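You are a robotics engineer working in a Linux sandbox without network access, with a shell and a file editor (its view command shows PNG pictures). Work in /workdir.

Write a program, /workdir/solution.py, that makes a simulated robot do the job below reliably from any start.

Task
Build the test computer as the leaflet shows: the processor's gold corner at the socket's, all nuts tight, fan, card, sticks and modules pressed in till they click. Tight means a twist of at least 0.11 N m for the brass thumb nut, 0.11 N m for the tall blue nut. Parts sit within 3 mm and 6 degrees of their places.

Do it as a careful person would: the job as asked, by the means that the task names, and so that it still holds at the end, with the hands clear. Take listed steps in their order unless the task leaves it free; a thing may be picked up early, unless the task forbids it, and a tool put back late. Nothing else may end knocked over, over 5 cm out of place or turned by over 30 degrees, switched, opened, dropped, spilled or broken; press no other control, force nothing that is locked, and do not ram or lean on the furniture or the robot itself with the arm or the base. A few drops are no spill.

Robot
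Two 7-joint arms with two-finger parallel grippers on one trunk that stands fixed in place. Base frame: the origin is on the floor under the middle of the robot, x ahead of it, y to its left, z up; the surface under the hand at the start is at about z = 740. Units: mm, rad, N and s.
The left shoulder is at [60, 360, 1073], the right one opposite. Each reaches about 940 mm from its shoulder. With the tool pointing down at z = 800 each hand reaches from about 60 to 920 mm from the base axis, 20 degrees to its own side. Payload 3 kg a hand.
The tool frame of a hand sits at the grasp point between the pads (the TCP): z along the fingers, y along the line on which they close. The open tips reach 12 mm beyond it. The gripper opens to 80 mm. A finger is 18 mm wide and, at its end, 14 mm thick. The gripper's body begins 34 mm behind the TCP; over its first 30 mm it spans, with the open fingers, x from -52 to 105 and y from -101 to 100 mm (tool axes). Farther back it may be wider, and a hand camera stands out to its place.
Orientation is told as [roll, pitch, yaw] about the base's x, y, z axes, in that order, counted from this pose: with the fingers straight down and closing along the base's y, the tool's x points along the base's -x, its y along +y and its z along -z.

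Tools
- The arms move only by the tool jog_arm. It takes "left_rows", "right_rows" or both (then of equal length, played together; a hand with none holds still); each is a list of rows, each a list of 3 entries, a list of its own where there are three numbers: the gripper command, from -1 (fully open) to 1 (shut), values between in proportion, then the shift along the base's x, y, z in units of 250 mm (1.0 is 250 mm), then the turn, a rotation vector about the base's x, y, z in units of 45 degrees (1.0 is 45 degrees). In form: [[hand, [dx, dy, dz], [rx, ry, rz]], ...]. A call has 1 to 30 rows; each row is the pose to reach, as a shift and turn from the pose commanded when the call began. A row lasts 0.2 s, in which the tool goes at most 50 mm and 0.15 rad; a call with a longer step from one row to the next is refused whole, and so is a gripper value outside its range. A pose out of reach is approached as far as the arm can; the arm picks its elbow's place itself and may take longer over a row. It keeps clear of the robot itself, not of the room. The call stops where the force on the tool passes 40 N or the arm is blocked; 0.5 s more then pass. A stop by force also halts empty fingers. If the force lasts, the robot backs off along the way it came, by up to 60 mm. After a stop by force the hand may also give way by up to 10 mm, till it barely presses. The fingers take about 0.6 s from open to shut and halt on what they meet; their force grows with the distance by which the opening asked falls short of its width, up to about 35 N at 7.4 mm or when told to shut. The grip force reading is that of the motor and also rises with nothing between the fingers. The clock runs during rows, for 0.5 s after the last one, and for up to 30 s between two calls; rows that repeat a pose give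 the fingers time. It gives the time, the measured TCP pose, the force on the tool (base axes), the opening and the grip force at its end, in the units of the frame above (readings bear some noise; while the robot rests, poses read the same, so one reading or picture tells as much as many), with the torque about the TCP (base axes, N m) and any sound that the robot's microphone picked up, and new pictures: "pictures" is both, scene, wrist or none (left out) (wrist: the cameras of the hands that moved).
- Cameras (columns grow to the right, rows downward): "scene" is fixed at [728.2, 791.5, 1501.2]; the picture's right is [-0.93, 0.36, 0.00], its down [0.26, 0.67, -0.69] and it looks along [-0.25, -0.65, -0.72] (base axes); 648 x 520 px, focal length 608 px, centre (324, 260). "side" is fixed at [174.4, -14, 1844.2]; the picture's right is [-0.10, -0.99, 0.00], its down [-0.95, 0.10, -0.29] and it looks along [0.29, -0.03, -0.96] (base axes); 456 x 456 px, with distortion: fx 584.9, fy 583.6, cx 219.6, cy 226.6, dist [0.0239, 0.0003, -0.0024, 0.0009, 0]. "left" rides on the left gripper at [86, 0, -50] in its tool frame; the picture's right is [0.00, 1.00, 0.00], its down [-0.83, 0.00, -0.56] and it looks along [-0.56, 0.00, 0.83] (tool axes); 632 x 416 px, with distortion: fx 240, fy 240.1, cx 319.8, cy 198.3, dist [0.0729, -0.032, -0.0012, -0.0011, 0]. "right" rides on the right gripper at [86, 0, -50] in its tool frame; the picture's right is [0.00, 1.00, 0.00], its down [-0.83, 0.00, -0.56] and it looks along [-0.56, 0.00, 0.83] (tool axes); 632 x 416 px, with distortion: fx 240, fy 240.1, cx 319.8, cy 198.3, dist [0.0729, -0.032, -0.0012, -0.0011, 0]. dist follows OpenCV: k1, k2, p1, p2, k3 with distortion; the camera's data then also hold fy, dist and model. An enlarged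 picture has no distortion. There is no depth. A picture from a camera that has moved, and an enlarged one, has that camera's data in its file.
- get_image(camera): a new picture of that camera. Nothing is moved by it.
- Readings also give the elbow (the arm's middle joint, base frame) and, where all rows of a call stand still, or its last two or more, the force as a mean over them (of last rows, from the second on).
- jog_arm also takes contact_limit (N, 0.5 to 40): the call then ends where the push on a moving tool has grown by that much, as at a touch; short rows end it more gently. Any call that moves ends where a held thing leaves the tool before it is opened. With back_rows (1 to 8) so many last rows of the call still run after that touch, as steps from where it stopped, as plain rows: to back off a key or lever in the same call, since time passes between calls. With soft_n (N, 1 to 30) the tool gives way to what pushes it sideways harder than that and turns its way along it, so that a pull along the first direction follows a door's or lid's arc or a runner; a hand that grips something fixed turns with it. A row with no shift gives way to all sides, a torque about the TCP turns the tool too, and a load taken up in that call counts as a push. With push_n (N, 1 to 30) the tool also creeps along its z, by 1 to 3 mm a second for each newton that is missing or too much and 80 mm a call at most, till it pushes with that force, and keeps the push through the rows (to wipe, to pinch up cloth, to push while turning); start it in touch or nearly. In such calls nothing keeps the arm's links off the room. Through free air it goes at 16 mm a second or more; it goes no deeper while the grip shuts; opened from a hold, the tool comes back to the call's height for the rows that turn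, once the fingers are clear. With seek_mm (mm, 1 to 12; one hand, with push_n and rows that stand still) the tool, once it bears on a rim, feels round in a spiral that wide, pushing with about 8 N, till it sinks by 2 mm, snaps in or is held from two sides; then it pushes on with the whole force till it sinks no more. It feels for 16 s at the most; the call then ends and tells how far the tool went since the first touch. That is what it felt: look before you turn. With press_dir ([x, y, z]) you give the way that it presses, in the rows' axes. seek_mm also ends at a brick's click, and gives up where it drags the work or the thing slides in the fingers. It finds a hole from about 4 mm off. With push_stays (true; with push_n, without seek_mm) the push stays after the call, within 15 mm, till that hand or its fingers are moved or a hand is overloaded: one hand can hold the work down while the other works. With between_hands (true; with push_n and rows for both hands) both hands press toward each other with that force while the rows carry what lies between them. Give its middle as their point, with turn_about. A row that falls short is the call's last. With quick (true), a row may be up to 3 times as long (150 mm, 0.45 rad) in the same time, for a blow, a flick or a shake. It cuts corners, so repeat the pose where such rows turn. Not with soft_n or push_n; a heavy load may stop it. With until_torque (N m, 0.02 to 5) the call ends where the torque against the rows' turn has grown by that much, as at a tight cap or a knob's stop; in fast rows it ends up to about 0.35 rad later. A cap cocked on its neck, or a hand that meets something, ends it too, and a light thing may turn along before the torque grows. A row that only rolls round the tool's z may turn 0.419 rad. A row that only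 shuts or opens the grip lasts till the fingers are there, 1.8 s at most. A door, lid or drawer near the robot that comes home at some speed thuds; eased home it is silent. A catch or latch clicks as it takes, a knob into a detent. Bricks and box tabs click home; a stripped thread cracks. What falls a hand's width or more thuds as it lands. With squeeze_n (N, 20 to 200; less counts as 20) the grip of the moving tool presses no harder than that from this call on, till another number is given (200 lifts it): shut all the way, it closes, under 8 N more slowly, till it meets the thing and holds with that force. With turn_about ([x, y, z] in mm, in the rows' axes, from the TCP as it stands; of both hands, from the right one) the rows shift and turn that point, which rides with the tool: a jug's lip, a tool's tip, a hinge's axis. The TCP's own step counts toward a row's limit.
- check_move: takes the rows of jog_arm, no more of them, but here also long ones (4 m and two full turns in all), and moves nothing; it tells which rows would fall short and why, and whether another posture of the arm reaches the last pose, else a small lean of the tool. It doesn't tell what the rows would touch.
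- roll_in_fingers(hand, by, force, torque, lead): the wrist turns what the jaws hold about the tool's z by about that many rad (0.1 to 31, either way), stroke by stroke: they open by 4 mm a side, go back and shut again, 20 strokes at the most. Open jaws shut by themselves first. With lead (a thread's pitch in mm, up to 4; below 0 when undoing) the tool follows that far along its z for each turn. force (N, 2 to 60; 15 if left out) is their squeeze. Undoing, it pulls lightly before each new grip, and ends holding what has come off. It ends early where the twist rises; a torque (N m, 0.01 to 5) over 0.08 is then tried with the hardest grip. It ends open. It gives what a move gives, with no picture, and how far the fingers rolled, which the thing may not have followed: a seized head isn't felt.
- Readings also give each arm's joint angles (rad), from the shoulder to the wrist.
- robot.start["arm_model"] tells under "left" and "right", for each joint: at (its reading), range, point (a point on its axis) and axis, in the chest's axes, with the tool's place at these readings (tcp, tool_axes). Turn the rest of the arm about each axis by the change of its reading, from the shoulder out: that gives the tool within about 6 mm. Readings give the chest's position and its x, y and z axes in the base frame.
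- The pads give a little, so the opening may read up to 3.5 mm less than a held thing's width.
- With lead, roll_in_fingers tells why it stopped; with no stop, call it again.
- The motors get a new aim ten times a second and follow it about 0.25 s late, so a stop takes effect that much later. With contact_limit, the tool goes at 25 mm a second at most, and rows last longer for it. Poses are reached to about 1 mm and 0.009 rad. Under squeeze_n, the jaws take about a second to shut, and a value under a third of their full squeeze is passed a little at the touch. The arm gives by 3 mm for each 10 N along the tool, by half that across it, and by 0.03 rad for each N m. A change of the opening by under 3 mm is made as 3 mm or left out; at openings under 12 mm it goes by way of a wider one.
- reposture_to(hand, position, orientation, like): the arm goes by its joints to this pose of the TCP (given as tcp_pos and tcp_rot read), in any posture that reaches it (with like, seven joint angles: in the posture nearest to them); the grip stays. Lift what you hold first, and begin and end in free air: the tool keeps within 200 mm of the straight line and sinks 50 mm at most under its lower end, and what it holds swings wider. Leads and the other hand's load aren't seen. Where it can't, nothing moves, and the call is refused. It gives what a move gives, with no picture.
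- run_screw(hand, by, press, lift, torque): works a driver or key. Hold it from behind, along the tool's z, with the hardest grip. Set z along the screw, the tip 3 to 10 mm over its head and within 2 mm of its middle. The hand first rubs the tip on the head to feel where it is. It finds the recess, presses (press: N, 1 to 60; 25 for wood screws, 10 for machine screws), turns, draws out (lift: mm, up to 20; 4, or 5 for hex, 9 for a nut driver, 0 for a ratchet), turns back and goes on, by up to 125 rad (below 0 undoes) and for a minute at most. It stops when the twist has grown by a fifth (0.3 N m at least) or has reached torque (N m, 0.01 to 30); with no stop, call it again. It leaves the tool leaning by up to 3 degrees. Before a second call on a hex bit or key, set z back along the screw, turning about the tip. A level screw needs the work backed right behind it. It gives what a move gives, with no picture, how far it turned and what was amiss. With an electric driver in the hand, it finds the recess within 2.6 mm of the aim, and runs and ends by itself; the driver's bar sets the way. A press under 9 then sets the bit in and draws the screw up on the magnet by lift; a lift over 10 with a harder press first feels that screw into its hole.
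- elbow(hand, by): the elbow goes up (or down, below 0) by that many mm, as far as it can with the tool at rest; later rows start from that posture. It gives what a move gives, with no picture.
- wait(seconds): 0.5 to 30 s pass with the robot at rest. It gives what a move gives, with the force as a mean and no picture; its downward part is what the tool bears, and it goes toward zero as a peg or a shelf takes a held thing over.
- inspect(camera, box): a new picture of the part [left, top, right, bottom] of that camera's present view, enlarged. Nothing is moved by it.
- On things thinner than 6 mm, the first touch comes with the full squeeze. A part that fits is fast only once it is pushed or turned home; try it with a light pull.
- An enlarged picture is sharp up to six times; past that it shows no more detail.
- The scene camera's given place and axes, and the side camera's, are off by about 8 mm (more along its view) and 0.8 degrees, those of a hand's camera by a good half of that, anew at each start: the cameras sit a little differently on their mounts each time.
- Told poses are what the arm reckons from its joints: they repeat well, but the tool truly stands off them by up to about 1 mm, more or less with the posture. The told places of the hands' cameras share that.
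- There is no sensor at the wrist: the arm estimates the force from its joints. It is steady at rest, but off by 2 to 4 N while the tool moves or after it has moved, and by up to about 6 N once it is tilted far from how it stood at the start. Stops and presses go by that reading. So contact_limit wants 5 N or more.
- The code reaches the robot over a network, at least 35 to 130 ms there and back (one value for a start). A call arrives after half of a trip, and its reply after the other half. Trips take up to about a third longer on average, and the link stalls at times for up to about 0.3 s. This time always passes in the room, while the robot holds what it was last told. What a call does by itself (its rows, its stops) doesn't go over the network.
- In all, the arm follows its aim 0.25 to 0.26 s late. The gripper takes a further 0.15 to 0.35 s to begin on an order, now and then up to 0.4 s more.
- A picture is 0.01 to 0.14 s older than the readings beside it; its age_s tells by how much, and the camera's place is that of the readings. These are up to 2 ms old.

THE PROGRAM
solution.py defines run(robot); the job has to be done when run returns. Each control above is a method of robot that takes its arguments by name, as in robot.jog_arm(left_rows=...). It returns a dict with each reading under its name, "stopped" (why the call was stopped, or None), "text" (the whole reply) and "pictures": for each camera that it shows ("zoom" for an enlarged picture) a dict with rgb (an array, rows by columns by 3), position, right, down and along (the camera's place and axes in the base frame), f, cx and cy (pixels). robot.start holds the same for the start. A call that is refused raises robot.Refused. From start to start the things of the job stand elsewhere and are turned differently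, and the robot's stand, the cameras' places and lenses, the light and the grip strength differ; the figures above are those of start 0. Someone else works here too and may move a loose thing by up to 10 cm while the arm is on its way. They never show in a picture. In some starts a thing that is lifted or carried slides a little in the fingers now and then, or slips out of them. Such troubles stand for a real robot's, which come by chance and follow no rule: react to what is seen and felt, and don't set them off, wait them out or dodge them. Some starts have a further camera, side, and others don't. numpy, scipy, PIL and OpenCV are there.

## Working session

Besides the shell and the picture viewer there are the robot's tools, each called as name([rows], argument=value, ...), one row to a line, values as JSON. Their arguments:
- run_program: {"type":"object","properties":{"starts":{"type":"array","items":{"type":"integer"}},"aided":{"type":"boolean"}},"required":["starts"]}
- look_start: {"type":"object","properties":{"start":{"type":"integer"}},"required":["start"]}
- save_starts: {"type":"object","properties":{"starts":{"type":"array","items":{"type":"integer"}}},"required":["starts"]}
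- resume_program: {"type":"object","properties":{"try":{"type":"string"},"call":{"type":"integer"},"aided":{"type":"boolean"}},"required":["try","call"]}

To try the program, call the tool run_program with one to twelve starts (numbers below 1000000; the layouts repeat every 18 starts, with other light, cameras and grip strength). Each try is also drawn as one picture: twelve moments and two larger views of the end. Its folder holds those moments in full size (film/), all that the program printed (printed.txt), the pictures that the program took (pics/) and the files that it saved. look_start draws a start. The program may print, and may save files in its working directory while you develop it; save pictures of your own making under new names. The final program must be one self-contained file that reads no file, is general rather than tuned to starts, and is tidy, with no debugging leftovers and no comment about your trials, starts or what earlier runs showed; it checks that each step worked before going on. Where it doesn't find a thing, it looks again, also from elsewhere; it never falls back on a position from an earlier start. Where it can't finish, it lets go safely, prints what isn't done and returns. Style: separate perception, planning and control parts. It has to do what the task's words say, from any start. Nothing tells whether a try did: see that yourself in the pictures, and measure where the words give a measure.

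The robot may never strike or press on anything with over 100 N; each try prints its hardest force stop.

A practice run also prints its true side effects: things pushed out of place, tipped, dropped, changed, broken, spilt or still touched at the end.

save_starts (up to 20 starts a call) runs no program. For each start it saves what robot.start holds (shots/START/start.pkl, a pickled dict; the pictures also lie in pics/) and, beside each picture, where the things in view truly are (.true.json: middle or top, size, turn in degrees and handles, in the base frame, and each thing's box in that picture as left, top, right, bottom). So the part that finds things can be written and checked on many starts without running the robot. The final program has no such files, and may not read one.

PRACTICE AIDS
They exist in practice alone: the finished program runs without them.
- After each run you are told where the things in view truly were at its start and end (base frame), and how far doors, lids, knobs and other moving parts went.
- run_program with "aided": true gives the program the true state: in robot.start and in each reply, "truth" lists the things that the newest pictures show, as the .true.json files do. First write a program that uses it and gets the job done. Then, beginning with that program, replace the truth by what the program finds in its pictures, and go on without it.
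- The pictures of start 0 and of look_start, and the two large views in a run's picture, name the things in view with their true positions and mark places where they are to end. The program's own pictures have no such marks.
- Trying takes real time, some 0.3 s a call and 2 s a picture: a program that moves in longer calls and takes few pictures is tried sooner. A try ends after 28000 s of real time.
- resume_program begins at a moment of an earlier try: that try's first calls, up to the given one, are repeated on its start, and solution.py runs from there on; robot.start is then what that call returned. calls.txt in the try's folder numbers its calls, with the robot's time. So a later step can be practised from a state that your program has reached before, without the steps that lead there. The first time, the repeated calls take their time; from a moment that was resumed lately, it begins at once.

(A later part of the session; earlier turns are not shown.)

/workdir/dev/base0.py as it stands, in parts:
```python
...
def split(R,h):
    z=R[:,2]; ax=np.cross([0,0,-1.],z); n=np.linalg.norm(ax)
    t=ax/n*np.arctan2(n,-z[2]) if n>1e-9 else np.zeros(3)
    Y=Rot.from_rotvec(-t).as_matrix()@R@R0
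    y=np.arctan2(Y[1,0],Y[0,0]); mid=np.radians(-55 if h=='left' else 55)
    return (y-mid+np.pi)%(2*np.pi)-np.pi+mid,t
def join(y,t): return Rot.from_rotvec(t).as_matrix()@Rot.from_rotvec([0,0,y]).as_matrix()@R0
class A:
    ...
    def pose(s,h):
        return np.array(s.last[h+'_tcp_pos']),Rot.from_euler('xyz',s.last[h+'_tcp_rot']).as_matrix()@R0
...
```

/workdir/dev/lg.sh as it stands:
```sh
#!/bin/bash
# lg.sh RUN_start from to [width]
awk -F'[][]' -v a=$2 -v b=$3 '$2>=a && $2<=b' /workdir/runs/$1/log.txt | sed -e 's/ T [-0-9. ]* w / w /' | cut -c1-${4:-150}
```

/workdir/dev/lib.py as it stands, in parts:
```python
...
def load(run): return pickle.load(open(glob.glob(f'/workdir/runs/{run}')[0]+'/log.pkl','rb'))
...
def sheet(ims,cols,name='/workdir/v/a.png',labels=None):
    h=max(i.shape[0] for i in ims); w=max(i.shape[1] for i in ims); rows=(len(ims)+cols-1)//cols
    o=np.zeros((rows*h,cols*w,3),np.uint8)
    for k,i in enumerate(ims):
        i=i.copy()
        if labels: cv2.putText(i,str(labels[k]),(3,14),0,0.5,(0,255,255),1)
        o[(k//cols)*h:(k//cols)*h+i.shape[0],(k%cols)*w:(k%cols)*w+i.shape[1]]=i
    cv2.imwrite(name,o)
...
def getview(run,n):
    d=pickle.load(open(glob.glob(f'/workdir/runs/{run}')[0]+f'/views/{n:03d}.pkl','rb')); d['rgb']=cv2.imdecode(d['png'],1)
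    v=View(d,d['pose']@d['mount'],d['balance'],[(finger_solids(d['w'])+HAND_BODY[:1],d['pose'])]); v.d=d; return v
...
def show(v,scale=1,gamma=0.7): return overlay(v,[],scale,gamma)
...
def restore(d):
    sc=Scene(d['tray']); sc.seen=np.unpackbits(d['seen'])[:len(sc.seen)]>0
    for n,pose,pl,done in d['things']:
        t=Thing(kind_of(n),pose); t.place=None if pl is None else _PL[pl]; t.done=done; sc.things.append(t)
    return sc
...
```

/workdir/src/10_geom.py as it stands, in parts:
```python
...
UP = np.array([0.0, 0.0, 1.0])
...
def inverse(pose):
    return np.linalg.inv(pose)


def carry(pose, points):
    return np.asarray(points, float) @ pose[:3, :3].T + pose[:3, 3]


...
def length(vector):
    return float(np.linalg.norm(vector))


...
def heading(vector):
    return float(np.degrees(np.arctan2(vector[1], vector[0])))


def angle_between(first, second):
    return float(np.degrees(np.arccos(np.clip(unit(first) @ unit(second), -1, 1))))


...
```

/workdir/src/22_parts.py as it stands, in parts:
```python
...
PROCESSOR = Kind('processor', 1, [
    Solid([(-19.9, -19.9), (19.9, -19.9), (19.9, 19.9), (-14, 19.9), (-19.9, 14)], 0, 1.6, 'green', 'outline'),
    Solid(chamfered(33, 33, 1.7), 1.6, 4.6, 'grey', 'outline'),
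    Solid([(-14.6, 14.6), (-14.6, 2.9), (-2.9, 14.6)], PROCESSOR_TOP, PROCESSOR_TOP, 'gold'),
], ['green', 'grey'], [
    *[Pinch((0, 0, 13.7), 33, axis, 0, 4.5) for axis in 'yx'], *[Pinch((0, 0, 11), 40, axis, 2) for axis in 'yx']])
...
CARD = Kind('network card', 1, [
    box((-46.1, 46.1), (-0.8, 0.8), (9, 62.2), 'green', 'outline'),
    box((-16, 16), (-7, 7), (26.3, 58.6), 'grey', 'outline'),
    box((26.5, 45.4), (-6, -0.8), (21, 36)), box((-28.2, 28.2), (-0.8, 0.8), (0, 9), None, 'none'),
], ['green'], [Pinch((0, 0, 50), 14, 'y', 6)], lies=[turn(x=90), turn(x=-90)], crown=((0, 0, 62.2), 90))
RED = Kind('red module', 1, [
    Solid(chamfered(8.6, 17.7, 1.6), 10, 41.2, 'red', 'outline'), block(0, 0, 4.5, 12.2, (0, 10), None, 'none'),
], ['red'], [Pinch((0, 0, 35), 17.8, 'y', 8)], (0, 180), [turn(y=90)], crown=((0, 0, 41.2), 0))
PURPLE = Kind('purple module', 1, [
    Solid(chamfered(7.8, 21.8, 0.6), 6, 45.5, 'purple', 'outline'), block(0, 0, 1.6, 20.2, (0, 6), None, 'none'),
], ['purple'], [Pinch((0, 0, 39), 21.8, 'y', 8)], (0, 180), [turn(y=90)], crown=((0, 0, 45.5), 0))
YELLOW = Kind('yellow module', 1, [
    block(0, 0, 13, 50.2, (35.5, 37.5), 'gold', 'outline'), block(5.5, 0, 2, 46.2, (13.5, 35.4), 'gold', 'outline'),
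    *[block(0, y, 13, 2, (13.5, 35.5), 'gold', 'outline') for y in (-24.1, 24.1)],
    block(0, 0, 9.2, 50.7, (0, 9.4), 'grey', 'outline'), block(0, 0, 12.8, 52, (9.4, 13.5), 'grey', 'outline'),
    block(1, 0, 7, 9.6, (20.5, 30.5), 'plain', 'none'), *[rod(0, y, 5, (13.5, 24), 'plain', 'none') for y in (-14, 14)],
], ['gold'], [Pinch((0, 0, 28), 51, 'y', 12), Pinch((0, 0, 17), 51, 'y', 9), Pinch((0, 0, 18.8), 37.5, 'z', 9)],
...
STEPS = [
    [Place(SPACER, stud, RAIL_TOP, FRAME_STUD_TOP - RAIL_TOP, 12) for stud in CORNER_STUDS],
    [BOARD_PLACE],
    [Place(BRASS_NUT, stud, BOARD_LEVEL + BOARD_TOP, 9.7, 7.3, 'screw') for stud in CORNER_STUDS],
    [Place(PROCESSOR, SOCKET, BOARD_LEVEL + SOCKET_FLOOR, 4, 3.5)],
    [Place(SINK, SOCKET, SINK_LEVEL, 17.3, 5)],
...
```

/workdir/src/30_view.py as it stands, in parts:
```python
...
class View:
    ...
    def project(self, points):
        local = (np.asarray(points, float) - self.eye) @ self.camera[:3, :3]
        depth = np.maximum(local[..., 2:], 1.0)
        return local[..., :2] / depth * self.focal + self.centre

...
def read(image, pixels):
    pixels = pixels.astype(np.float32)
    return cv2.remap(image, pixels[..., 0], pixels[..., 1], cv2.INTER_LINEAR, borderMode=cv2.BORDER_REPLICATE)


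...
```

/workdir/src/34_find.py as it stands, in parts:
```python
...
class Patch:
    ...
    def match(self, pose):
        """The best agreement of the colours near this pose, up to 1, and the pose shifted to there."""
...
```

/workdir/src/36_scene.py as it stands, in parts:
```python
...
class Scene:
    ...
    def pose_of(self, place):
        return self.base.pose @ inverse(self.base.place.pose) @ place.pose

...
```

```bash
cd /workdir; grep -hE "(again|sight|seated) v[0-9]+ red" runs/024_start9[013]/log.txt | cut -c1-60; python3 - <<'EOF'
exec(open('/workdir/dev/lib.py').read())
L=[('024_start90',196),('024_start90',198),('024_start90',200),('024_start90',201),('024_start91',200),('024_start93',215)]
sheet([show(getview(*x),0.9) for x in L],3,labels=[f'{r[-2:]} {n}' for r,n in L])
EOF
```

```text
[693] again v196 red module True 0.65 d [ 0.6 -0.2 0. ] [ 0.
[698] sight v197 red module 0.79 [-0.9 -0. 0.6 -0. -0.2 0.1]
[703] sight v198 red module 0.7 [-1.9 0.5 1.3 -0.2 2.1 0. ]
[712] seated v201 red module 0.48 [ 0.2 0.7 -2.7 1.4 -0.7 0.
[747] again v195 red module True 0.65 d [ 0.5 -0.7 0. ] [0. 
[752] sight v196 red module 0.69 [-2.2 0. 0.6 -0.2 0.1 -0. ]
[756] sight v197 red module 0.72 [ 0.9 -0.3 0.4 0.4 -1. 0.2]
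[765] seated v200 red module 0.53 [-0.1 -0.8 1.3 0.7 -0.2 1.
[728] again v208 red module True 0.64 d [ 0.1 -0.5 0. ] [ 0.
[733] sight v209 red module 0.74 [-1.9 -0. 0.6 -0.1 -0.3 -0.
[737] sight v210 red module 0.78 [-2.4 -0.3 1.1 0.1 3. -0.1]
[740] sight v211 red module 0.85 [ 0.4 0. -0.1 -0.1 -0.5 0. 
[743] sight v212 red module 0.75 [-3.3 -0. 1.6 0.1 3.7 -0.1]
[754] seated v215 red module 0.62 [ 0.7 -0.6 -4.2 0. -1. -0.
```

View /workdir/v/a.png

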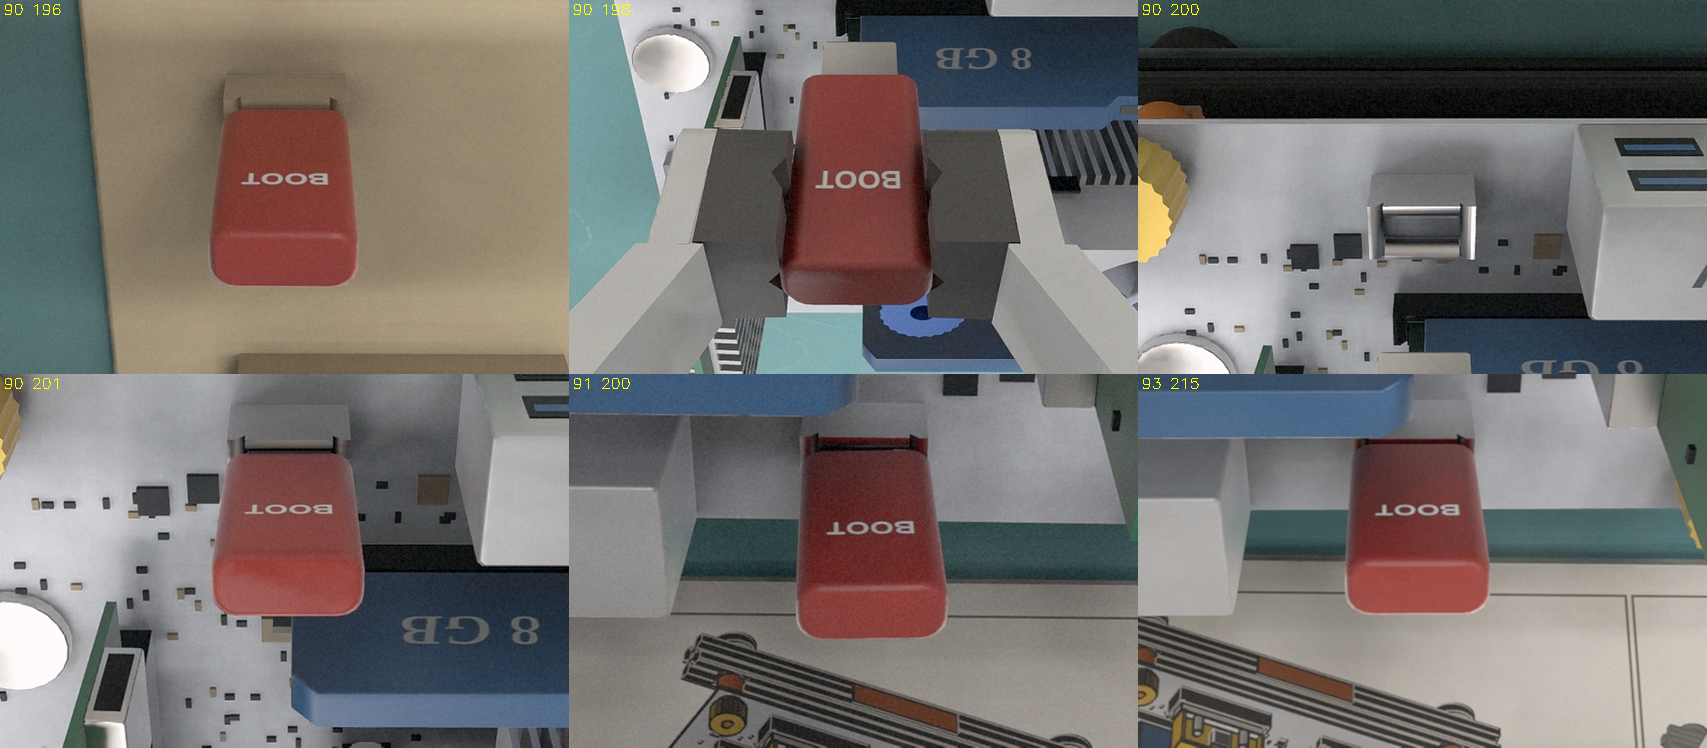

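```bash
cd /workdir; python3 - <<'EOF'
exec(open('/workdir/dev/lib.py').read())
for n in range(18):
    d,truth=pickle.load(open(f'/workdir/dev/scene{n}.pkl','rb')); sc=restore(d)
    print(n,' '.join(f"{t.kind.name[:3]}({(t.middle-sc.tray[:3,3])[0]:.0f},{(t.middle-sc.tray[:3,3])[1]:.0f} t{angle_between(t.pose[:3,2],UP):.0f} y{heading(t.pose[:3,1])-90:.0f})" for t in sc.things if t.kind in(RED,PURPLE,CARD,PROCESSOR,YELLOW)))
def crop(run,n,place,r=40,size=330):
    v=getview(run,n); sc=restore(v.d['state']); p=sc.pose_of(place)[:3,3]+(0,0,20); c=v.project(p); s=v.focal/length(p-v.eye)*r
    im=show(v); M=np.float32([[size/2/s,0,size/2-c[0]*size/2/s],[0,size/2/s,size/2-c[1]*size/2/s]]); return cv2.warpAffine(im,M,(size,size),flags=cv2.INTER_CUBIC)
L=[('024_start90',205,STEPS[9][0]),('024_start90',207,STEPS[9][0]),('024_start93',221,STEPS[10][0]),('024_start93',220,STEPS[10][0])]
sheet([crop(*x) for x in L],4)
EOF
```

```text
0 yel(-102,-160 t90 y-88) red(-68,-95 t0 y-5) pur(-12,5 t0 y11) net(42,92 t0 y0) pro(-62,83 t0 y-0)
1 yel(-12,-74 t0 y-180) red(-68,-95 t0 y5) pur(-12,5 t0 y13) net(41,92 t0 y-0)
2 net(40,92 t0 y-179) yel(-163,-187 t90 y24) red(-68,-95 t0 y5) pur(-11,5 t0 y23) pro(-61,84 t0 y5)
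3 yel(-117,-174 t90 y-140) red(-68,-95 t0 y5) pur(-13,5 t0 y-11) net(41,92 t0 y-0) pro(-62,81 t0 y-0)
4 yel(-32,-107 t0 y-168) red(-68,-95 t0 y6) pur(-13,5 t0 y-11) net(41,92 t0 y-0) pro(-63,86 t0 y-0)
5 yel(-4,-133 t90 y-182) red(-68,-95 t0 y4) pur(-12,5 t0 y8) net(41,92 t0 y-180) pro(-62,84 t0 y-0)
6 yel(32,-197 t90 y-134) red(-67,-95 t0 y-11) pur(-13,5 t0 y-10) net(42,92 t0 y-0) pro(-60,83 t0 y0)
7 yel(-24,-149 t90 y37) red(-67,-95 t0 y6) pur(-14,4 t0 y-12) net(41,92 t0 y-180) pro(-55,84 t0 y2)
8 net(40,91 t0 y1) yel(-55,-167 t90 y-102) red(-67,-95 t0 y5) pur(-13,5 t0 y-10) pro(-59,80 t0 y1)
9 yel(-91,-186 t90 y-176) red(-67,-95 t0 y4) pur(-11,5 t0 y11) net(41,92 t0 y0) pro(-60,83 t0 y1)
10 yel(60,-159 t90 y1) red(-67,-95 t0 y7) pur(-13,6 t0 y-13) net(42,92 t0 y0) pro(-60,87 t0 y0)
11 yel(-3,-131 t90 y80) red(-67,-95 t0 y5) pur(-13,5 t0 y-12) net(41,92 t0 y-179) pro(-63,84 t0 y-2)
12 yel(-11,-76 t0 y-180) red(-67,-95 t0 y-14) pur(-13,5 t0 y-11) net(42,93 t0 y0) pro(-61,82 t0 y-0)
13 net(40,92 t0 y1) yel(-13,-135 t90 y-263) red(-67,-96 t0 y5) pur(-13,5 t0 y-11) pro(-62,83 t0 y-1)
14 yel(-19,-147 t90 y51) red(-67,-96 t0 y5) pur(-14,6 t0 y-15) net(39,92 t0 y1) pro(-63,84 t0 y-1)
15 yel(-11,-139 t90 y-143) red(-67,-95 t0 y5) pur(-13,3 t0 y-11) net(42,93 t0 y0) pro(-62,83 t0 y-0)
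16 yel(-26,-147 t90 y-82) red(-68,-95 t0 y5) pur(-11,5 t0 y8) net(40,92 t0 y-0) pro(-62,84 t0 y0)
17 yel(-105,-181 t90 y-207) red(-68,-95 t0 y3) pur(-12,5 t0 y11) net(42,93 t0 y0) pro(-61,83 t0 y-1)
```

View /workdir/v/a.png

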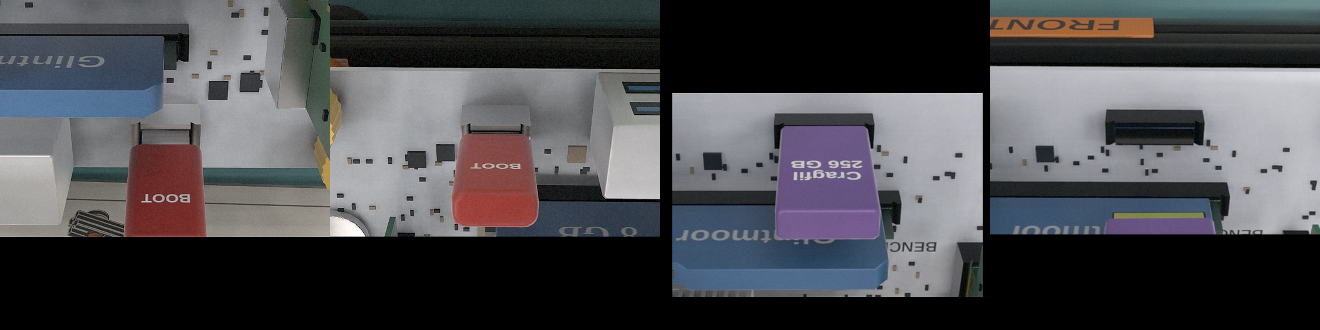

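```bash
cd /workdir; python3 - <<'EOF'
import re,glob,numpy as np
for d in sorted(glob.glob('runs/024*')):
    out=[];first=False
    for l in open(d+'/log.txt'):
        if 'TRANSFER' in l: first=True
        m=re.match(r'\[(\d+)\] sight v(\d+) (.*?) ([\d.]+) \[(.*)\]',l)
        if m:
            v=np.array(m[5].split(),float)
            if not first and (np.abs(v[:3]).max()>1.3 or abs(v[4])>3): out.append(f"v{m[2]} {m[3][:3]} {m[4]}({v[0]:.1f},{v[2]:.1f},{v[4]:.0f})")
            first=False
    print(d[-2:],' '.join(out))
EOF
```

```text
90 v115 bra 0.78(-0.7,-1.7,0) v198 red 0.7(-1.9,1.3,2)
91 v41 spa 0.9(1.5,-0.6,1) v66 spa 0.95(0.4,2.0,-0) v172 mem 0.8(-0.8,2.4,-0) v180 mem 0.83(1.7,-0.0,-2) v181 mem 0.85(1.7,-1.0,-2) v203 pur 0.48(-1.4,-9.3,4) v204 pur 0.5(-1.6,-8.5,3)
92 v148 blu 0.77(0.9,0.3,-6) v171 mem 0.85(-2.1,0.0,-1) v177 mem 0.87(-1.1,1.9,-2) v178 mem 0.91(-2.1,3.3,-3) v185 mem 0.49(-1.3,-1.8,-1)
93 v114 bra 0.74(2.2,1.6,-1) v210 red 0.78(-2.4,1.1,3) v212 red 0.75(-3.3,1.6,4)
94 v68 mai 0.84(-1.2,0.5,8) v69 mai 0.84(-0.6,1.5,9) v70 mai 0.83(-0.8,0.8,9)
95 v67 mai 0.8(-0.5,0.3,4) v68 mai 0.79(-0.3,0.1,5)
96 v86 bra 0.8(2.1,1.1,-0)
97 v75 mai 0.85(-0.4,-0.3,5) v76 mai 0.84(-0.2,0.7,5)
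```

```bash
cd /workdir; dev/lg.sh 024_start94 281 337 125 | grep -v "==" | sed -e 's/ E [-0-9]* [0-9]* / /'
```

```text
[281] l  11r g42  > 559.6 99.3 823.3 | -0.1 0.0 0.1 | F 1 -1 0 w 42.2 
[283] again v96 brass nut True 0.74 d [-0.5 -1. 0. ] [0. 0. 0.]
[284] l  3r g26  > 559.6 98.3 783.7 | 0.0 0.1 0.1 | F 1 -0 1 w 26.4 
[285] l  6r g26 contact=10 > 559.2 98.1 758.6 | 0.0 0.1 0.1 | F 0 -2 -0 w 26.4 
[286] l  3r g0  > 559.0 98.1 758.6 | 0.0 0.1 0.1 | F -0 -3 -1 w 17.8 
[288] sight v97 brass nut 0.78 [ 0.5 -0. -0.7 0.1 -0. 0. ]
[289] l  4r g0  > 558.9 98.4 773.7 | 0.0 0.1 0.1 | F 1 -1 -2 w 17.8 
[290] l  16r g0  > 599.5 -65.9 844.3 | 0.2 0.3 -90.2 | F 2 -2 -0 w 17.8 
[292] sight v98 brass nut 0.72 [-0.2 0. 0.1 0.1 0.4 0.1]
[294] build v100 True 0.81 [676.2 29.95 782.34 0.13 0.09 -0.25] d [0.14 0.14]
[295] l  3r g0  > 600.1 -65.1 816.2 | 0.2 0.3 -90.0 | F 2 -1 1 w 17.8 
[296] l  6r g0 contact=6 > 599.7 -65.6 811.5 | 0.2 0.2 -90.1 | F 2 -0 0 w 17.8 row 4: TOUCH
[296] height brass nut 9.1 xy [-0. 0.1]
[297] l  2r g0 push_n=8 seek_mm=3 > 597.7 -64.8 806.6 | 0.2 -0.1 -90.2 | F -3 2 4 w 17.0 the left went: [-1.7, 1.0
[297] height brass nut 4.2 xy [-2. 0.8]
[298] l  3r g26  > 597.7 -64.7 806.7 | 0.3 -0.1 -90.2 | F 1 -1 2 w 27.0 
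[299] l  6r g26  > 598.2 -65.0 871.9 | 0.3 -0.1 -90.2 | F -0 -2 -1 w 27.0 
[301] seated v101 brass nut 0.23 [ 2.2 -2. 0.6 0.3 0.2 -0. ]
[301] TROUBLE the brass nut is not in its place
[302] l  5r g26 contact=15 > 598.5 -65.3 917.0 | 0.3 -0.1 -90.2 | F -0 -2 -0 w 27.0 
[302] TRANSFER brass nut left 2.2 (499,175,758 y-30 p8) -> (600,-66,807 y-60 p8) PLACE [-0.8 -0. 17.9]
[303] l  11r g42  > 500.0 174.3 823.6 | 0.0 7.7 -29.9 | F 1 -1 0 w 42.0 
[305] again v102 brass nut True 0.72 d [-0.4 0.1 0. ] [0. 0. 0.]
[306] l  3r g26  > 499.2 175.0 783.9 | -0.1 8.2 -30.0 | F 1 -0 -0 w 26.0 
[307] l  6r g26 contact=10 > 499.8 174.8 758.4 | -0.1 8.2 -30.0 | F 1 -0 -1 w 26.0 
[308] l  3r g0  > 499.8 174.8 758.5 | -0.1 8.2 -30.0 | F 1 0 -1 w 17.2 
[310] sight v103 brass nut 0.68 [ 0.2 -0.1 -0.7 0. -0.1 -0. ]
[311] l  4r g0  > 499.2 175.0 774.1 | -0.1 8.2 -30.0 | F 1 -0 1 w 17.2 
[312] l  10r g0  > 600.7 -68.3 843.9 | 0.2 8.3 -60.4 | F -0 -0 -1 w 17.2 
[314] sight v104 brass nut 0.65 [ 1.3 0.1 0.3 0.1 -0. 0. ]
[316] build v106 True 0.87 [675.58 30.31 782.34 0.13 0.09 -0.66] d [-0.62 0.36]
[317] l  3r g0  > 600.3 -67.5 821.2 | 0.1 8.3 -60.8 | F -3 2 12 w 17.0 
[318] l  22r g0  > 494.4 175.1 791.4 | 0.1 8.2 -179.9 | F 0 -1 0 w 17.0 
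[319] l  11r g0 contact=6 > 494.6 175.4 757.5 | 0.1 8.1 -179.8 | F -0 0 -0 w 17.2 row 9: TOUCH
[320] l  3r g26  > 494.6 175.4 757.5 | 0.1 8.1 -179.8 | F -0 -0 -1 w 27.2 
[320] TROUBLE the left hand did not arrive: out of reach
[321] l  5r g26 contact=15 > 495.2 174.1 802.7 | 0.0 8.1 -179.8 | F 0 -2 0 w 27.2 
[322] l  27r g80  > 498.7 174.6 925.4 | 0.1 21.9 0.0 | F 1 -1 -1 w 79.8 
[325] id v108 brass nut 0.42 [ 645.7 -124.4 749.3] yaw -199 tilt 90
[326] id v109 brass nut 0.69 [496. 176.2 740. ] yaw 0 tilt 0
[326] TRANSFER brass nut left 2.4 (496,176,758 y-75 p0) -> (599,-65,807 y-121 p0) PLACE [ 0. 0. 18.]
[327] l  12r g42  > 495.3 175.6 822.5 | -0.2 0.1 -75.3 | F 1 -1 -0 w 42.8 
[329] again v110 brass nut True 0.75 d [ 0.1 -0.7 0. ] [0. 0. 0.]
[330] l  3r g26  > 496.6 175.4 783.8 | -0.3 0.1 -75.0 | F 1 -2 1 w 26.8 
[331] l  6r g26 contact=10 > 496.4 175.6 758.2 | -0.3 0.1 -75.1 | F 2 -0 0 w 26.8 
[332] l  3r g0  > 496.3 175.7 758.2 | -0.3 0.1 -75.1 | F 1 -0 0 w 18.0 
[334] sight v111 brass nut 0.78 [ 0.5 -0.1 -0.7 -0. 0.1 0. ]
[335] l  4r g0  > 496.2 175.5 774.1 | -0.2 0.1 -75.0 | F -0 -2 0 w 0.0 row 4: the held thing left the tool
[336] l  3r g26  > 496.2 175.6 773.9 | -0.3 0.1 -75.0 | F -0 -2 -0 w 26.0 
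[336] TROUBLE the brass nut slipped out of the fingers
[337] l  5r g26 contact=15 > 495.8 175.5 818.6 | -0.3 0.1 -75.0 | F 1 -1 0 w 26.0 
```

```bash
cd /workdir; sed -i "s/| cut -c1/| grep -v '\] ==' | sed -e 's\/ E [-0-9]* [0-9]* \/ \/' -e 's\/stops so far[^|]*\/\/' | cut -c1/" dev/lg.sh; dev/lg.sh 024_start97 250 262 120; echo; dev/lg.sh 024_start95 373 381 120; echo; dev/lg.sh 024_start95 431 456 120; echo;  dev/lg.sh 024_start96 367 390 120
```

```text
[251] sight v91 brass nut 0.59 [ 0.6 -0. -0.8 0.1 -0. -0. ]
[252] r  4r g0  > 448.9 27.7 772.3 | 0.0 -0.1 135.2 | F 0 1 -2 w 17.2 
[253] r  18r g0  > 461.4 14.9 844.3 | 0.2 -0.3 129.5 | F 0 1 -1 w 0.0 | row 4: the held thing left the tool
[254] r  3r g26  > 461.5 14.7 844.1 | 0.1 -0.3 129.5 | F 1 1 -1 w 26.0 
[254] TROUBLE the brass nut slipped out of the fingers
[255] r  5r g26 contact=15 > 461.2 14.6 889.2 | 0.1 -0.3 129.5 | F 1 -1 -2 w 26.0 
[255] TRANSFER brass nut right 2.0 (392,22,756 y-240 p0) -> (651,-169,807 y14 p-0) PLACE [ 0. 0. 16.5]
[256] r  5r g42  > 392.1 21.9 821.1 | 0.1 -0.2 120.0 | F -1 0 1 w 42.0 
[258] again v92 brass nut True 0.75 d [-0.7 1.8 0. ] [0. 0. 0.]
[259] r  3r g26  > 391.9 23.2 782.5 | 0.1 -0.3 119.9 | F -2 -1 0 w 26.0 
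[260] r  6r g26 contact=10 > 391.3 23.4 756.5 | 0.1 -0.3 120.0 | F -2 -1 1 w 26.0 
[261] r  3r g0  > 391.3 23.5 756.5 | 0.2 0.2 120.0 | F -2 -1 1 w 18.2 

[373] sight v107 brass nut 0.75 [ 0.4 0. -0.5 0. -0.1 0.1]
[374] l  4r g0  > 471.6 163.6 774.1 | 0.2 4.0 -30.0 | F 0 -1 -2 w 17.5 
[375] l  8r g0  > 471.0 163.7 783.2 | 0.1 4.0 -30.0 | F -0 -0 0 w 0.0 row 1: the held thing left the tool
[376] l  3r g26  > 471.0 163.7 782.9 | 0.1 4.0 -30.0 | F 1 -2 0 w 26.0 
[376] TROUBLE the brass nut slipped out of the fingers
[377] l  5r g26 contact=15 > 471.4 163.6 828.2 | 0.1 4.0 -30.0 | F 0 -2 -2 w 26.0 
[378] l  6r g80  > 474.5 163.3 925.2 | -0.2 21.9 0.0 | F -1 -1 -2 w 80.0 
[381] id v109 brass nut 0.69 [471. 163.4 740. ] yaw 0 tilt 0
[381] TRANSFER brass nut left 2.5 (471,163,758 y-60 p4) -> (599,130,807 y-30 p4) PLACE [ 0.4 0. 18. ]

[431] seated v121 brass nut 0.61 [ 0.1 -0.9 0.8 0.2 0.6 0. ]
[431] TRANSFER processor right 3.6 (623,-160,768 y0 p0) -> (673,16,803 y-1 p-0) PLACE [ 0. 0. 13.7]
[432] r  28r g54  > 621.9 -160.1 832.9 | 0.0 -0.1 0.2 | F -1 1 0 w 53.4 
[434] again v122 processor True 0.73 d [0.6 0.3 0. ] [0. 0. 0.2]
[435] r  3r g38  > 622.9 -160.1 793.2 | 0.0 -0.1 0.2 | F -0 2 2 w 37.4 
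[436] r  6r g38 contact=10 > 623.1 -159.8 768.2 | 0.0 -0.1 0.2 | F 1 3 2 w 37.4 
[437] r  3r g0  > 623.1 -160.0 768.3 | 0.0 -0.1 0.2 | F 1 2 2 w 31.9 
[439] sight v123 processor 0.57 [ 0.8 -0.2 -0.9 -0.3 -0.3 0.1]
[440] r  4r g0  > 623.0 -159.4 784.1 | 0.0 -0.1 0.2 | F 0 2 1 w 31.9 
[441] r  10r g0  > 673.2 16.9 837.7 | 0.0 0.0 -0.9 | F 1 2 1 w 31.9 
[443] sight v124 processor 0.57 [ 0. -0.4 -0.3 0.4 -0.2 -0. ]
[445] build v126 True 0.87 [673.23 34.37 782.33 -0.05 -0.07 -0.87] d [-0.14 0.07]
[446] r  3r g0  > 673.3 16.5 810.4 | 0.0 0.0 -0.9 | F 0 2 1 w 31.9 
[447] r  4r g0 contact=6 > 673.6 16.8 801.9 | 0.0 0.0 -0.9 | F 1 -0 5 w 31.9 
[447] height processor -0.3 xy [0.7 0.4]
[448] r  3r g38  > 672.8 16.1 800.1 | 0.0 0.0 -0.9 | F -0 -0 1 w 39.1 
[449] r  6r g38  > 672.4 16.3 865.4 | 0.0 0.0 -0.9 | F -0 1 1 w 39.1 
[451] seated v127 processor 0.23 [ 0.2 0.7 -0.7 0.2 0.2 0. ]
[451] TROUBLE the processor is not in its place
[452] r  5r g38 contact=15 > 672.8 16.7 910.3 | 0.0 0.0 -0.9 | F -0 1 -1 w 39.1 
[453] r  11r g38  > 619.6 -360.3 1039.4 | -0.1 -0.2 -0.2 | F 1 1 -1 w 39.1 
[454] l  13r g80  > 676.0 17.7 925.6 | 0.1 22.0 0.3 | F -0 -2 -1 w 79.9 

[367] r  17r g54  > 522.6 -260.2 832.7 | 0.4 -0.1 -0.3 | F 0 -1 -0 w 53.9 
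[369] again v120 processor True 0.75 d [0.4 0.4 0. ] [0. 0. 0.1]
[370] r  3r g38  > 523.2 -259.7 794.0 | -0.1 -0.2 -0.1 | F 0 0 -0 w 37.8 
[371] r  6r g38 contact=10 > 522.6 -259.8 768.1 | -0.1 -0.2 -0.1 | F 1 -1 -1 w 37.8 
[372] r  3r g0  > 522.6 -259.7 768.1 | -0.1 -0.2 -0.1 | F 1 -1 -1 w 31.8 
[374] sight v121 processor 0.55 [ 0.3 -0.2 -0.8 -0.2 -0.3 0. ]
[375] r  4r g0  > 522.5 -259.7 783.6 | -0.1 -0.2 -0.1 | F -0 -1 -1 w 31.8 
[376] r  10r g0  > 573.2 -91.6 838.4 | -0.1 -0.2 -0.6 | F 1 -0 -1 w 31.8 
[378] sight v122 processor 0.6 [ 0.1 0.2 -0.3 -0. -0.2 -0.1]
[380] build v124 True 0.77 [573.49 -72.61 783.02 -0.07 -0.03 -0.48] d [-0.2 0.69]
[381] r  3r g0  > 572.9 -90.5 810.8 | -0.1 -0.2 -0.6 | F -0 -1 0 w 31.8 
[382] r  4r g0 contact=6 > 572.8 -90.5 801.6 | 0.0 -0.2 -0.6 | F 0 -1 2 w 31.8 
[382] height processor -1.1 xy [-0.4 0.1]
[383] r  3r g38  > 573.5 -90.5 800.2 | -0.1 -0.1 -0.6 | F -1 0 -0 w 39.1 
[384] r  6r g38  > 573.4 -90.3 865.6 | 0.0 0.0 -0.6 | F -0 -0 -1 w 39.1 
[386] seated v125 processor 0.23 [ 0.1 1.4 -0.5 0.7 -1.2 0.4]
[386] TROUBLE the processor is not in its place
[387] r  5r g38 contact=15 > 572.9 -90.2 910.1 | 0.0 0.0 -0.6 | F 0 -0 -1 w 39.1 
[388] r  4r g80  > 577.5 -90.4 925.5 | 0.1 21.9 0.1 | F 0 -1 -1 w 80.0 heard: thud
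```

```bash
cd /workdir; python3 - <<'EOF'
exec(open('/workdir/dev/lib.py').read())
L=[('024_start95',124),('024_start95',127),('024_start94',101),('024_start92',174),('024_start92',182),('024_start91',203)]
sheet([show(getview(*x),0.85) for x in L],3,labels=[f'{r[-2:]} {n}' for r,n in L])
EOF
dev/lg.sh 024_start92 572 592 120
```

```text
[572] again v168 memory stick True 0.76 d [ 1.9 -0.3 0. ] [ 0. 0. -0.1]
[573] r  3r g15  > 674.9 -283.4 804.9 | -0.1 -0.1 90.0 | F -1 0 4 w 14.1 
[574] r  6r g15 contact=10 > 674.7 -283.7 779.0 | -0.1 -0.1 90.0 | F -0 0 3 w 14.1 
[575] r  3r g0  > 674.7 -283.7 779.0 | -0.1 -0.1 90.0 | F 0 0 3 w 5.8 
[577] sight v169 memory stick 0.9 [ 0.3 0.1 -0.5 0.2 0.9 -0. ]
[578] r  4r g0  > 674.6 -284.0 794.7 | -0.1 -0.1 90.0 | F -0 1 2 w 5.8 
[579] r  13r g0  > 668.7 12.2 857.0 | 0.0 0.0 89.4 | F 2 -1 3 w 5.8 
[581] sight v170 memory stick 0.85 [-0.8 0.1 -0.9 0. -2.1 0. ]
[582] r  1r g0  > 668.7 10.6 856.0 | 0.1 1.9 89.4 | F 2 -1 2 w 5.8 
[584] sight v171 memory stick 0.85 [-2.1 0.5 0. 0. -1.2 -0.1]
[586] build v173 True 0.8 [621.7 -21.75 782.59 0.04 -0.02 -0.86] d [-0.22 -0.05]
[587] r  3r g0  > 667.6 9.4 828.9 | -0.1 1.2 89.1 | F 0 -1 4 w 5.8 
[588] r  4r g0 contact=6 > 668.5 9.7 821.7 | 0.0 1.3 89.0 | F 0 -2 6 w 5.8 row 4: TOUCH
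[588] height memory stick 1.7 xy [0.2 0.3]
[589] r  3r g15  > 668.5 9.7 821.7 | 0.0 1.3 89.0 | F 0 -2 5 w 14.7 
[590] r  6r g15  > 668.2 9.6 887.0 | 0.0 1.3 88.9 | F -0 -1 2 w 14.7 
[592] seated v174 memory stick 0.85 [ 0.3 -2.9 3. -1.9 -0.7 -0.2]
[592] TROUBLE the memory stick is not in its place
```

View /workdir/v/a.png

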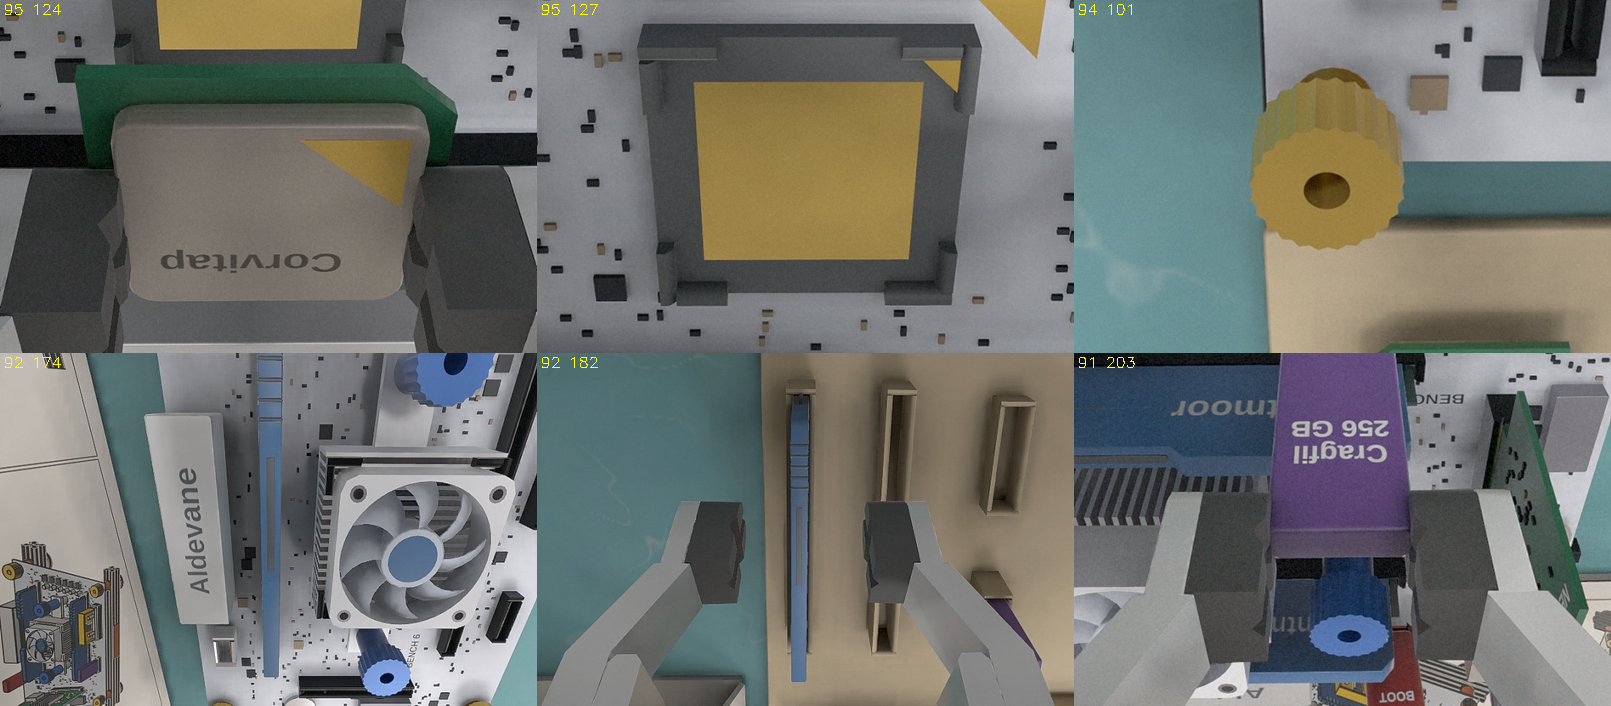

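```bash
cd /workdir; dev/lg.sh 024_start91 768 803 130; echo; dev/lg.sh 024_start92 593 626 130 | grep -vE "^\[(59[4-9]|60[0-4])\] r"
```

```text
[768] again v201 purple module True 0.8 d [ 3.5 -0.2 0. ] [0. 0. 0.3]
[769] r  3r g30  > 625.3 -289.9 809.9 | -0.1 0.2 0.2 | F 2 -1 0 w 30.0 
[770] r  6r g30 contact=10 > 625.2 -290.0 784.0 | -0.1 0.2 0.2 | F -0 0 2 w 30.0 
[771] r  3r g0  > 625.1 -289.9 784.0 | -0.1 0.1 0.1 | F -1 0 2 w 21.8 
[773] sight v202 purple module 0.36 [-1.3 -0.1 0. -0. 3.6 -0.1]
[774] r  4r g0  > 625.0 -289.5 799.9 | -0.1 0.2 0.2 | F 2 -1 -2 w 20.7 
[775] r  13r g0  > 554.3 12.3 862.0 | 0.1 0.0 -0.4 | F 1 -0 -1 w 20.7 
[777] sight v203 purple module 0.48 [-1.4 -0.2 -9.3 0.1 3.9 0. ]
[778] r  1r g0  > 553.3 11.2 852.8 | -0.3 -3.9 -0.4 | F 2 0 -1 w 20.7 
[780] sight v204 purple module 0.5 [-1.6 0.1 -8.5 -0.2 2.9 0. ]
[782] build v206 True 0.8 [623.6 -18.18 782.93 -0.08 0.02 -0.34] d [-0.13 0.24]
[783] r  3r g0  > 554.0 12.4 838.4 | -0.1 -3.5 -0.6 | F -6 -8 27 w 20.7 heard: snap
[784] r  13r g0  > 594.4 -167.1 856.2 | 0.1 -2.4 -0.2 | F 0 1 -1 w 0.0 row 7: the held thing left the tool
[785] r  3r g30  > 594.8 -167.2 856.3 | 0.0 -2.4 -0.1 | F 0 0 -2 w 30.0 
[785] TROUBLE the right hand did not arrive: out of reach
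[786] r  5r g30 contact=15 > 594.4 -166.9 901.8 | 0.0 -2.4 -0.2 | F 1 -0 -1 w 30.0 
[787] r  4r g80  > 598.3 -167.2 926.2 | 0.2 22.0 0.1 | F -1 -2 -1 w 79.9 
[790] id v208 purple module 0.56 [558. -98.2 784.7] yaw 23 tilt 0
[790] TRANSFER purple module right 2.3 (558,-98,827 y23 p0) -> (554,12,830 y-180 p-0) PLACE [ 0. 0. 42.]
[791] r  5r g46  > 557.7 -98.1 891.7 | 0.0 -0.1 23.5 | F 2 -2 -0 w 45.9 
[793] again v209 purple module True 0.55 d [ 1.6 -1.9 0. ] [0. 0. 0.4]
[794] r  3r g30  > 560.1 -100.2 852.9 | 0.1 0.0 23.9 | F 1 -1 1 w 30.0 
[795] r  6r g30 contact=10 > 559.5 -99.7 826.2 | 0.1 0.0 23.9 | F -0 -2 0 w 30.0 
[796] r  3r g0  > 559.7 -100.1 826.4 | 0.1 0.0 23.8 | F 0 -2 1 w 21.8 
[798] sight v210 purple module 0.64 [ 3.8 -0.2 -4.7 -0.2 -4.6 -0.1]
[799] r  4r g0  > 559.3 -101.1 840.7 | 0.1 0.6 24.5 | F 4 -1 -14 w 21.8 
[800] r  27r g0  > 553.4 12.8 865.5 | 0.1 0.1 179.3 | F -1 -0 1 w 7.4 heard: pop
[801] r  3r g30  > 553.4 12.7 865.3 | 0.1 0.0 179.3 | F -1 -0 1 w 29.2 
[801] TROUBLE the purple module slipped out of the fingers
[802] r  5r g30 contact=15 > 554.3 12.9 910.2 | 0.1 0.1 179.3 | F 3 -1 -4 w 29.2 
[803] r  26r g80  > 557.1 12.7 925.5 | 0.0 21.8 -0.3 | F -1 -1 -3 w 79.5 

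[593] r  5r g15 contact=15 > 667.5 9.7 932.0 | 0.0 1.3 89.0 | F -2 -3 0 w 14.7 
[593] TRANSFER memory stick right 3.0 (666,-94,825 y89 p2) -> (667,-92,821 y89 p-0) PLACE [ 0. -52. 34.]
[596] again v175 memory stick True 0.78 d [-0.1 1.1 0. ] [0. 0. 0.1]
[601] sight v176 memory stick 0.85 [-0.9 -0.2 0.1 0.3 -0. -0.1]
[605] sight v177 memory stick 0.87 [-1.1 0.1 1.9 -0. -2.2 0.1]
[606] r  1r g0  > 667.0 -94.4 858.8 | 0.2 2.0 89.5 | F -1 -1 2 w 6.1 
[608] sight v178 memory stick 0.91 [-2.1 0.1 3.3 0. -3.4 0.1]
[610] build v180 True 0.82 [621.74 -22.04 782.59 0.04 -0.02 -0.85] d [ 0.04 -0.29]
[611] r  3r g0  > 666.7 -94.4 832.2 | 0.1 3.1 89.0 | F -0 -2 3 w 6.1 
[612] r  4r g0 contact=6 > 667.0 -94.6 825.3 | 0.1 3.0 89.0 | F 0 -2 4 w 6.1 row 4: TOUCH
[612] height memory stick 2.2 xy [0.4 0.3]
[613] r  3r g15  > 666.6 -94.9 825.3 | 0.1 3.0 89.0 | F 0 -1 3 w 15.0 
[614] r  6r g15  > 666.4 -94.7 889.8 | 0.1 3.0 89.0 | F 0 -2 3 w 15.0 
[616] seated v181 memory stick 0.33 [ 4.1 -0.4 12.6 -0.1 0.5 0.3]
[616] TROUBLE the memory stick is not in its place
[617] r  5r g15 contact=15 > 666.6 -95.8 935.3 | 0.1 3.0 89.0 | F 1 -0 1 w 15.0 
[617] TRANSFER memory stick right 7.5 (715,-387,773 y-270 p20) -> (667,-93,815 y89 p20) PLACE [ 0. -52. 28.]
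[618] r  10r g31  > 714.5 -386.8 837.8 | 0.2 20.1 90.5 | F 0 -1 5 w 31.0 
[620] again v182 memory stick True 0.81 d [ 2. -0.2 0. ] [ 0. 0. -0.]
[621] r  3r g15  > 716.3 -387.2 799.1 | 0.2 20.1 90.5 | F -0 -1 3 w 15.0 
[622] r  6r g15 contact=10 > 716.7 -387.8 772.9 | 0.2 20.1 90.0 | F -1 -1 3 w 15.0 
[623] r  3r g0  > 716.7 -387.8 772.9 | 0.2 20.1 90.0 | F -1 -1 4 w 12.2 
[624] r  3r g15  > 716.7 -387.8 772.9 | 0.2 20.1 90.0 | F -1 -1 3 w 15.0 
[624] TROUBLE the fingers did not get the memory stick
[625] r  5r g15 contact=15 > 716.3 -387.8 817.9 | 0.2 20.1 90.1 | F -1 0 2 w 15.0 
[625] TRANSFER memory stick right 8.3 (716,-284,774 y-270 p-20) -> (668,11,817 y89 p-20) PLACE [ 0. 51.5 29.4]
[626] r  6r g31  > 716.6 -283.8 840.0 | -0.2 -19.7 90.1 | F -0 -3 2 w 31.0 
```

```bash
cd /workdir; cat > dev/slides.py <<'EOF'
exec(open('/workdir/dev/lib.py').read())
KEY={'spacer':'spacer','mainboard':'mainboard','brass nut':'brass','blue nut':'tall blue','processor':'processor','heat sink':'heat sink','fan':'fan','memory stick':'memory','network card':'network','yellow module':'yellow','red module':'red ','purple module':'purple'}
for d in sorted(sum((glob.glob(f'/workdir/runs/{a}*') for a in sys.argv[1:]),[])):
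    out=[];first=None;n=0
    for l in open(d+'/log.txt'):
        if 'TRANSFER' in l: first=None
        m=re.match(r'\[(\d+)\] sight v(\d+) (.*?) ([\d.]+) \[(.*)\]',l)
        if m:
            v=pickle.load(open(f'{d}/views/{int(m[2]):03d}.pkl','rb')); T=[t for t in v['truth'] or [] if KEY[m[3]] in t['name']]
            if not T: continue
            t=min(T,key=lambda t:length(t['centre']-v['pose'][:3,3])); p=carry(inverse(v['pose']),t['centre'])
            if length(p)>120: continue
            if first is None: first=p,t['tilt']; continue
            s=np.array(m[5].split(),float); n+=1
            if length(p-first[0])>1.8 or np.abs(s[:3]).max()>1.3: out.append(f"\n   v{m[2]} {m[3][:3]} true {(p-first[0]).round(1)} tilt {first[1]}->{t['tilt']} seen {s[[0,2,4]]}")
    print(d[-11:],n,*out)
EOF
python3 dev/slides.py 018 022 024
```

```text
018_start54 0
018_start55 0
018_start56 0
018_start57 0
018_start58 0
018_start59 0
022_start72 14
022_start73 21 
   v130 pro true [ 0.9 -0.8  0.1] tilt 0->0 seen [0.3 2.2 4.9] 
   v132 pro true [ 0.2 -0.1  0.6] tilt 0->0 seen [0.2 1.9 4.8]
022_start76 12 
   v66 mai true [1.1 0.2 1.7] tilt 0->4 seen [-1.3  0.6  3.6] 
   v67 mai true [1.7 0.3 1.9] tilt 0->0 seen [-0.3  0.7  4.1] 
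   v123 blu true [-0.4 -0.4 -0.3] tilt 81->82 seen [-2.   2.2 10.9]
022_start77 13 
   v70 mai true [2.  0.1 0.3] tilt 6->1 seen [-0.4  0.   5.1]
022_start78 26 
   v69 mai true [1.2 0.2 2.2] tilt 6->5 seen [ 0.6  0.8 -4.9] 
   v70 mai true [ 1.4 -0.2  1.5] tilt 6->0 seen [ 0.9  1.4 -4.8] 
   v137 blu true [-1.2 -0.8  0.1] tilt 81->82 seen [ 1.5 -0.6 -2.4] 
   v141 blu true [-0.2 -0.7  3.3] tilt 82->79 seen [ 1.   2.9 -2.1] 
   v145 blu true [-0.3 -0.   4.9] tilt 82->79 seen [ 0.7  5.2 -2.7] 
   v161 blu true [1.6 0.3 1.8] tilt 82->83 seen [0.4 3.2 1.4] 
   v177 blu true [ 1.3 -0.2  4.6] tilt 82->80 seen [-0.   5.3 -1. ]
024_start90 20 
   v74 mai true [-0.5 -1.8  1.2] tilt 0->1 seen [ 0.1 -0.3 -0.8] 
   v75 mai true [-1.  -1.9  1.5] tilt 0->0 seen [ 0.2 -0.  -1. ] 
   v115 bra true [-0.   0.2  0.3] tilt 0->0 seen [-0.7 -1.7  0.1]
024_start91 20 
   v41 spa true [-0.1  0.8 -0.3] tilt 0->0 seen [ 1.5 -0.6  0.6] 
   v66 spa true [0.5 1.  1. ] tilt 0->0 seen [ 0.4  2.  -0.1] 
   v172 mem true [-0.8 -0.1 -0.2] tilt 1->1 seen [-0.8  2.4 -0.1] 
   v180 mem true [-0.1  0.5  0.4] tilt 0->0 seen [ 1.7 -0.  -1.9] 
   v181 mem true [-0.5  0.1 -0.1] tilt 0->2 seen [ 1.7 -1.  -1.8]
024_start92 21 
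   v171 mem true [-0.   0.   0.4] tilt 0->2 seen [-2.1  0.  -1.2] 
   v177 mem true [0.3 0.9 0.1] tilt 3->1 seen [-1.1  1.9 -2.2] 
   v178 mem true [-0.4  0.6  0.1] tilt 3->3 seen [-2.1  3.3 -3.4] 
   v185 mem true [-0.3 -0.5 -0.2] tilt 0->0 seen [-1.3 -1.8 -1.1]
024_start93 22 
   v114 bra true [ 0.6 -0.6  0.8] tilt 0->0 seen [ 2.2  1.6 -0.8]
024_start94 14 
   v68 mai true [ 1.4 -0.2  1.5] tilt 0->9 seen [-1.2  0.5  8.4] 
   v69 mai true [ 1.3 -0.3  1. ] tilt 0->0 seen [-0.6  1.5  8.9] 
   v70 mai true [ 2.1 -0.5  0.9] tilt 0->0 seen [-0.8  0.8  8.9]
024_start95 11 
   v67 mai true [ 1.8 -0.2  0.1] tilt 6->5 seen [-0.5  0.3  4.4] 
   v68 mai true [ 1.8 -0.7  1.1] tilt 6->1 seen [-0.3  0.1  5.4]
024_start96 10 
   v86 bra true [-0.4 -0.2  1.1] tilt 0->0 seen [ 2.1  1.1 -0.5]
024_start97 10 
   v75 mai true [-1.5 -0.4  1.1] tilt 0->5 seen [-0.4 -0.3  5. ] 
   v76 mai true [-0.8  0.4  2.1] tilt 0->0 seen [-0.2  0.7  5.2]
```

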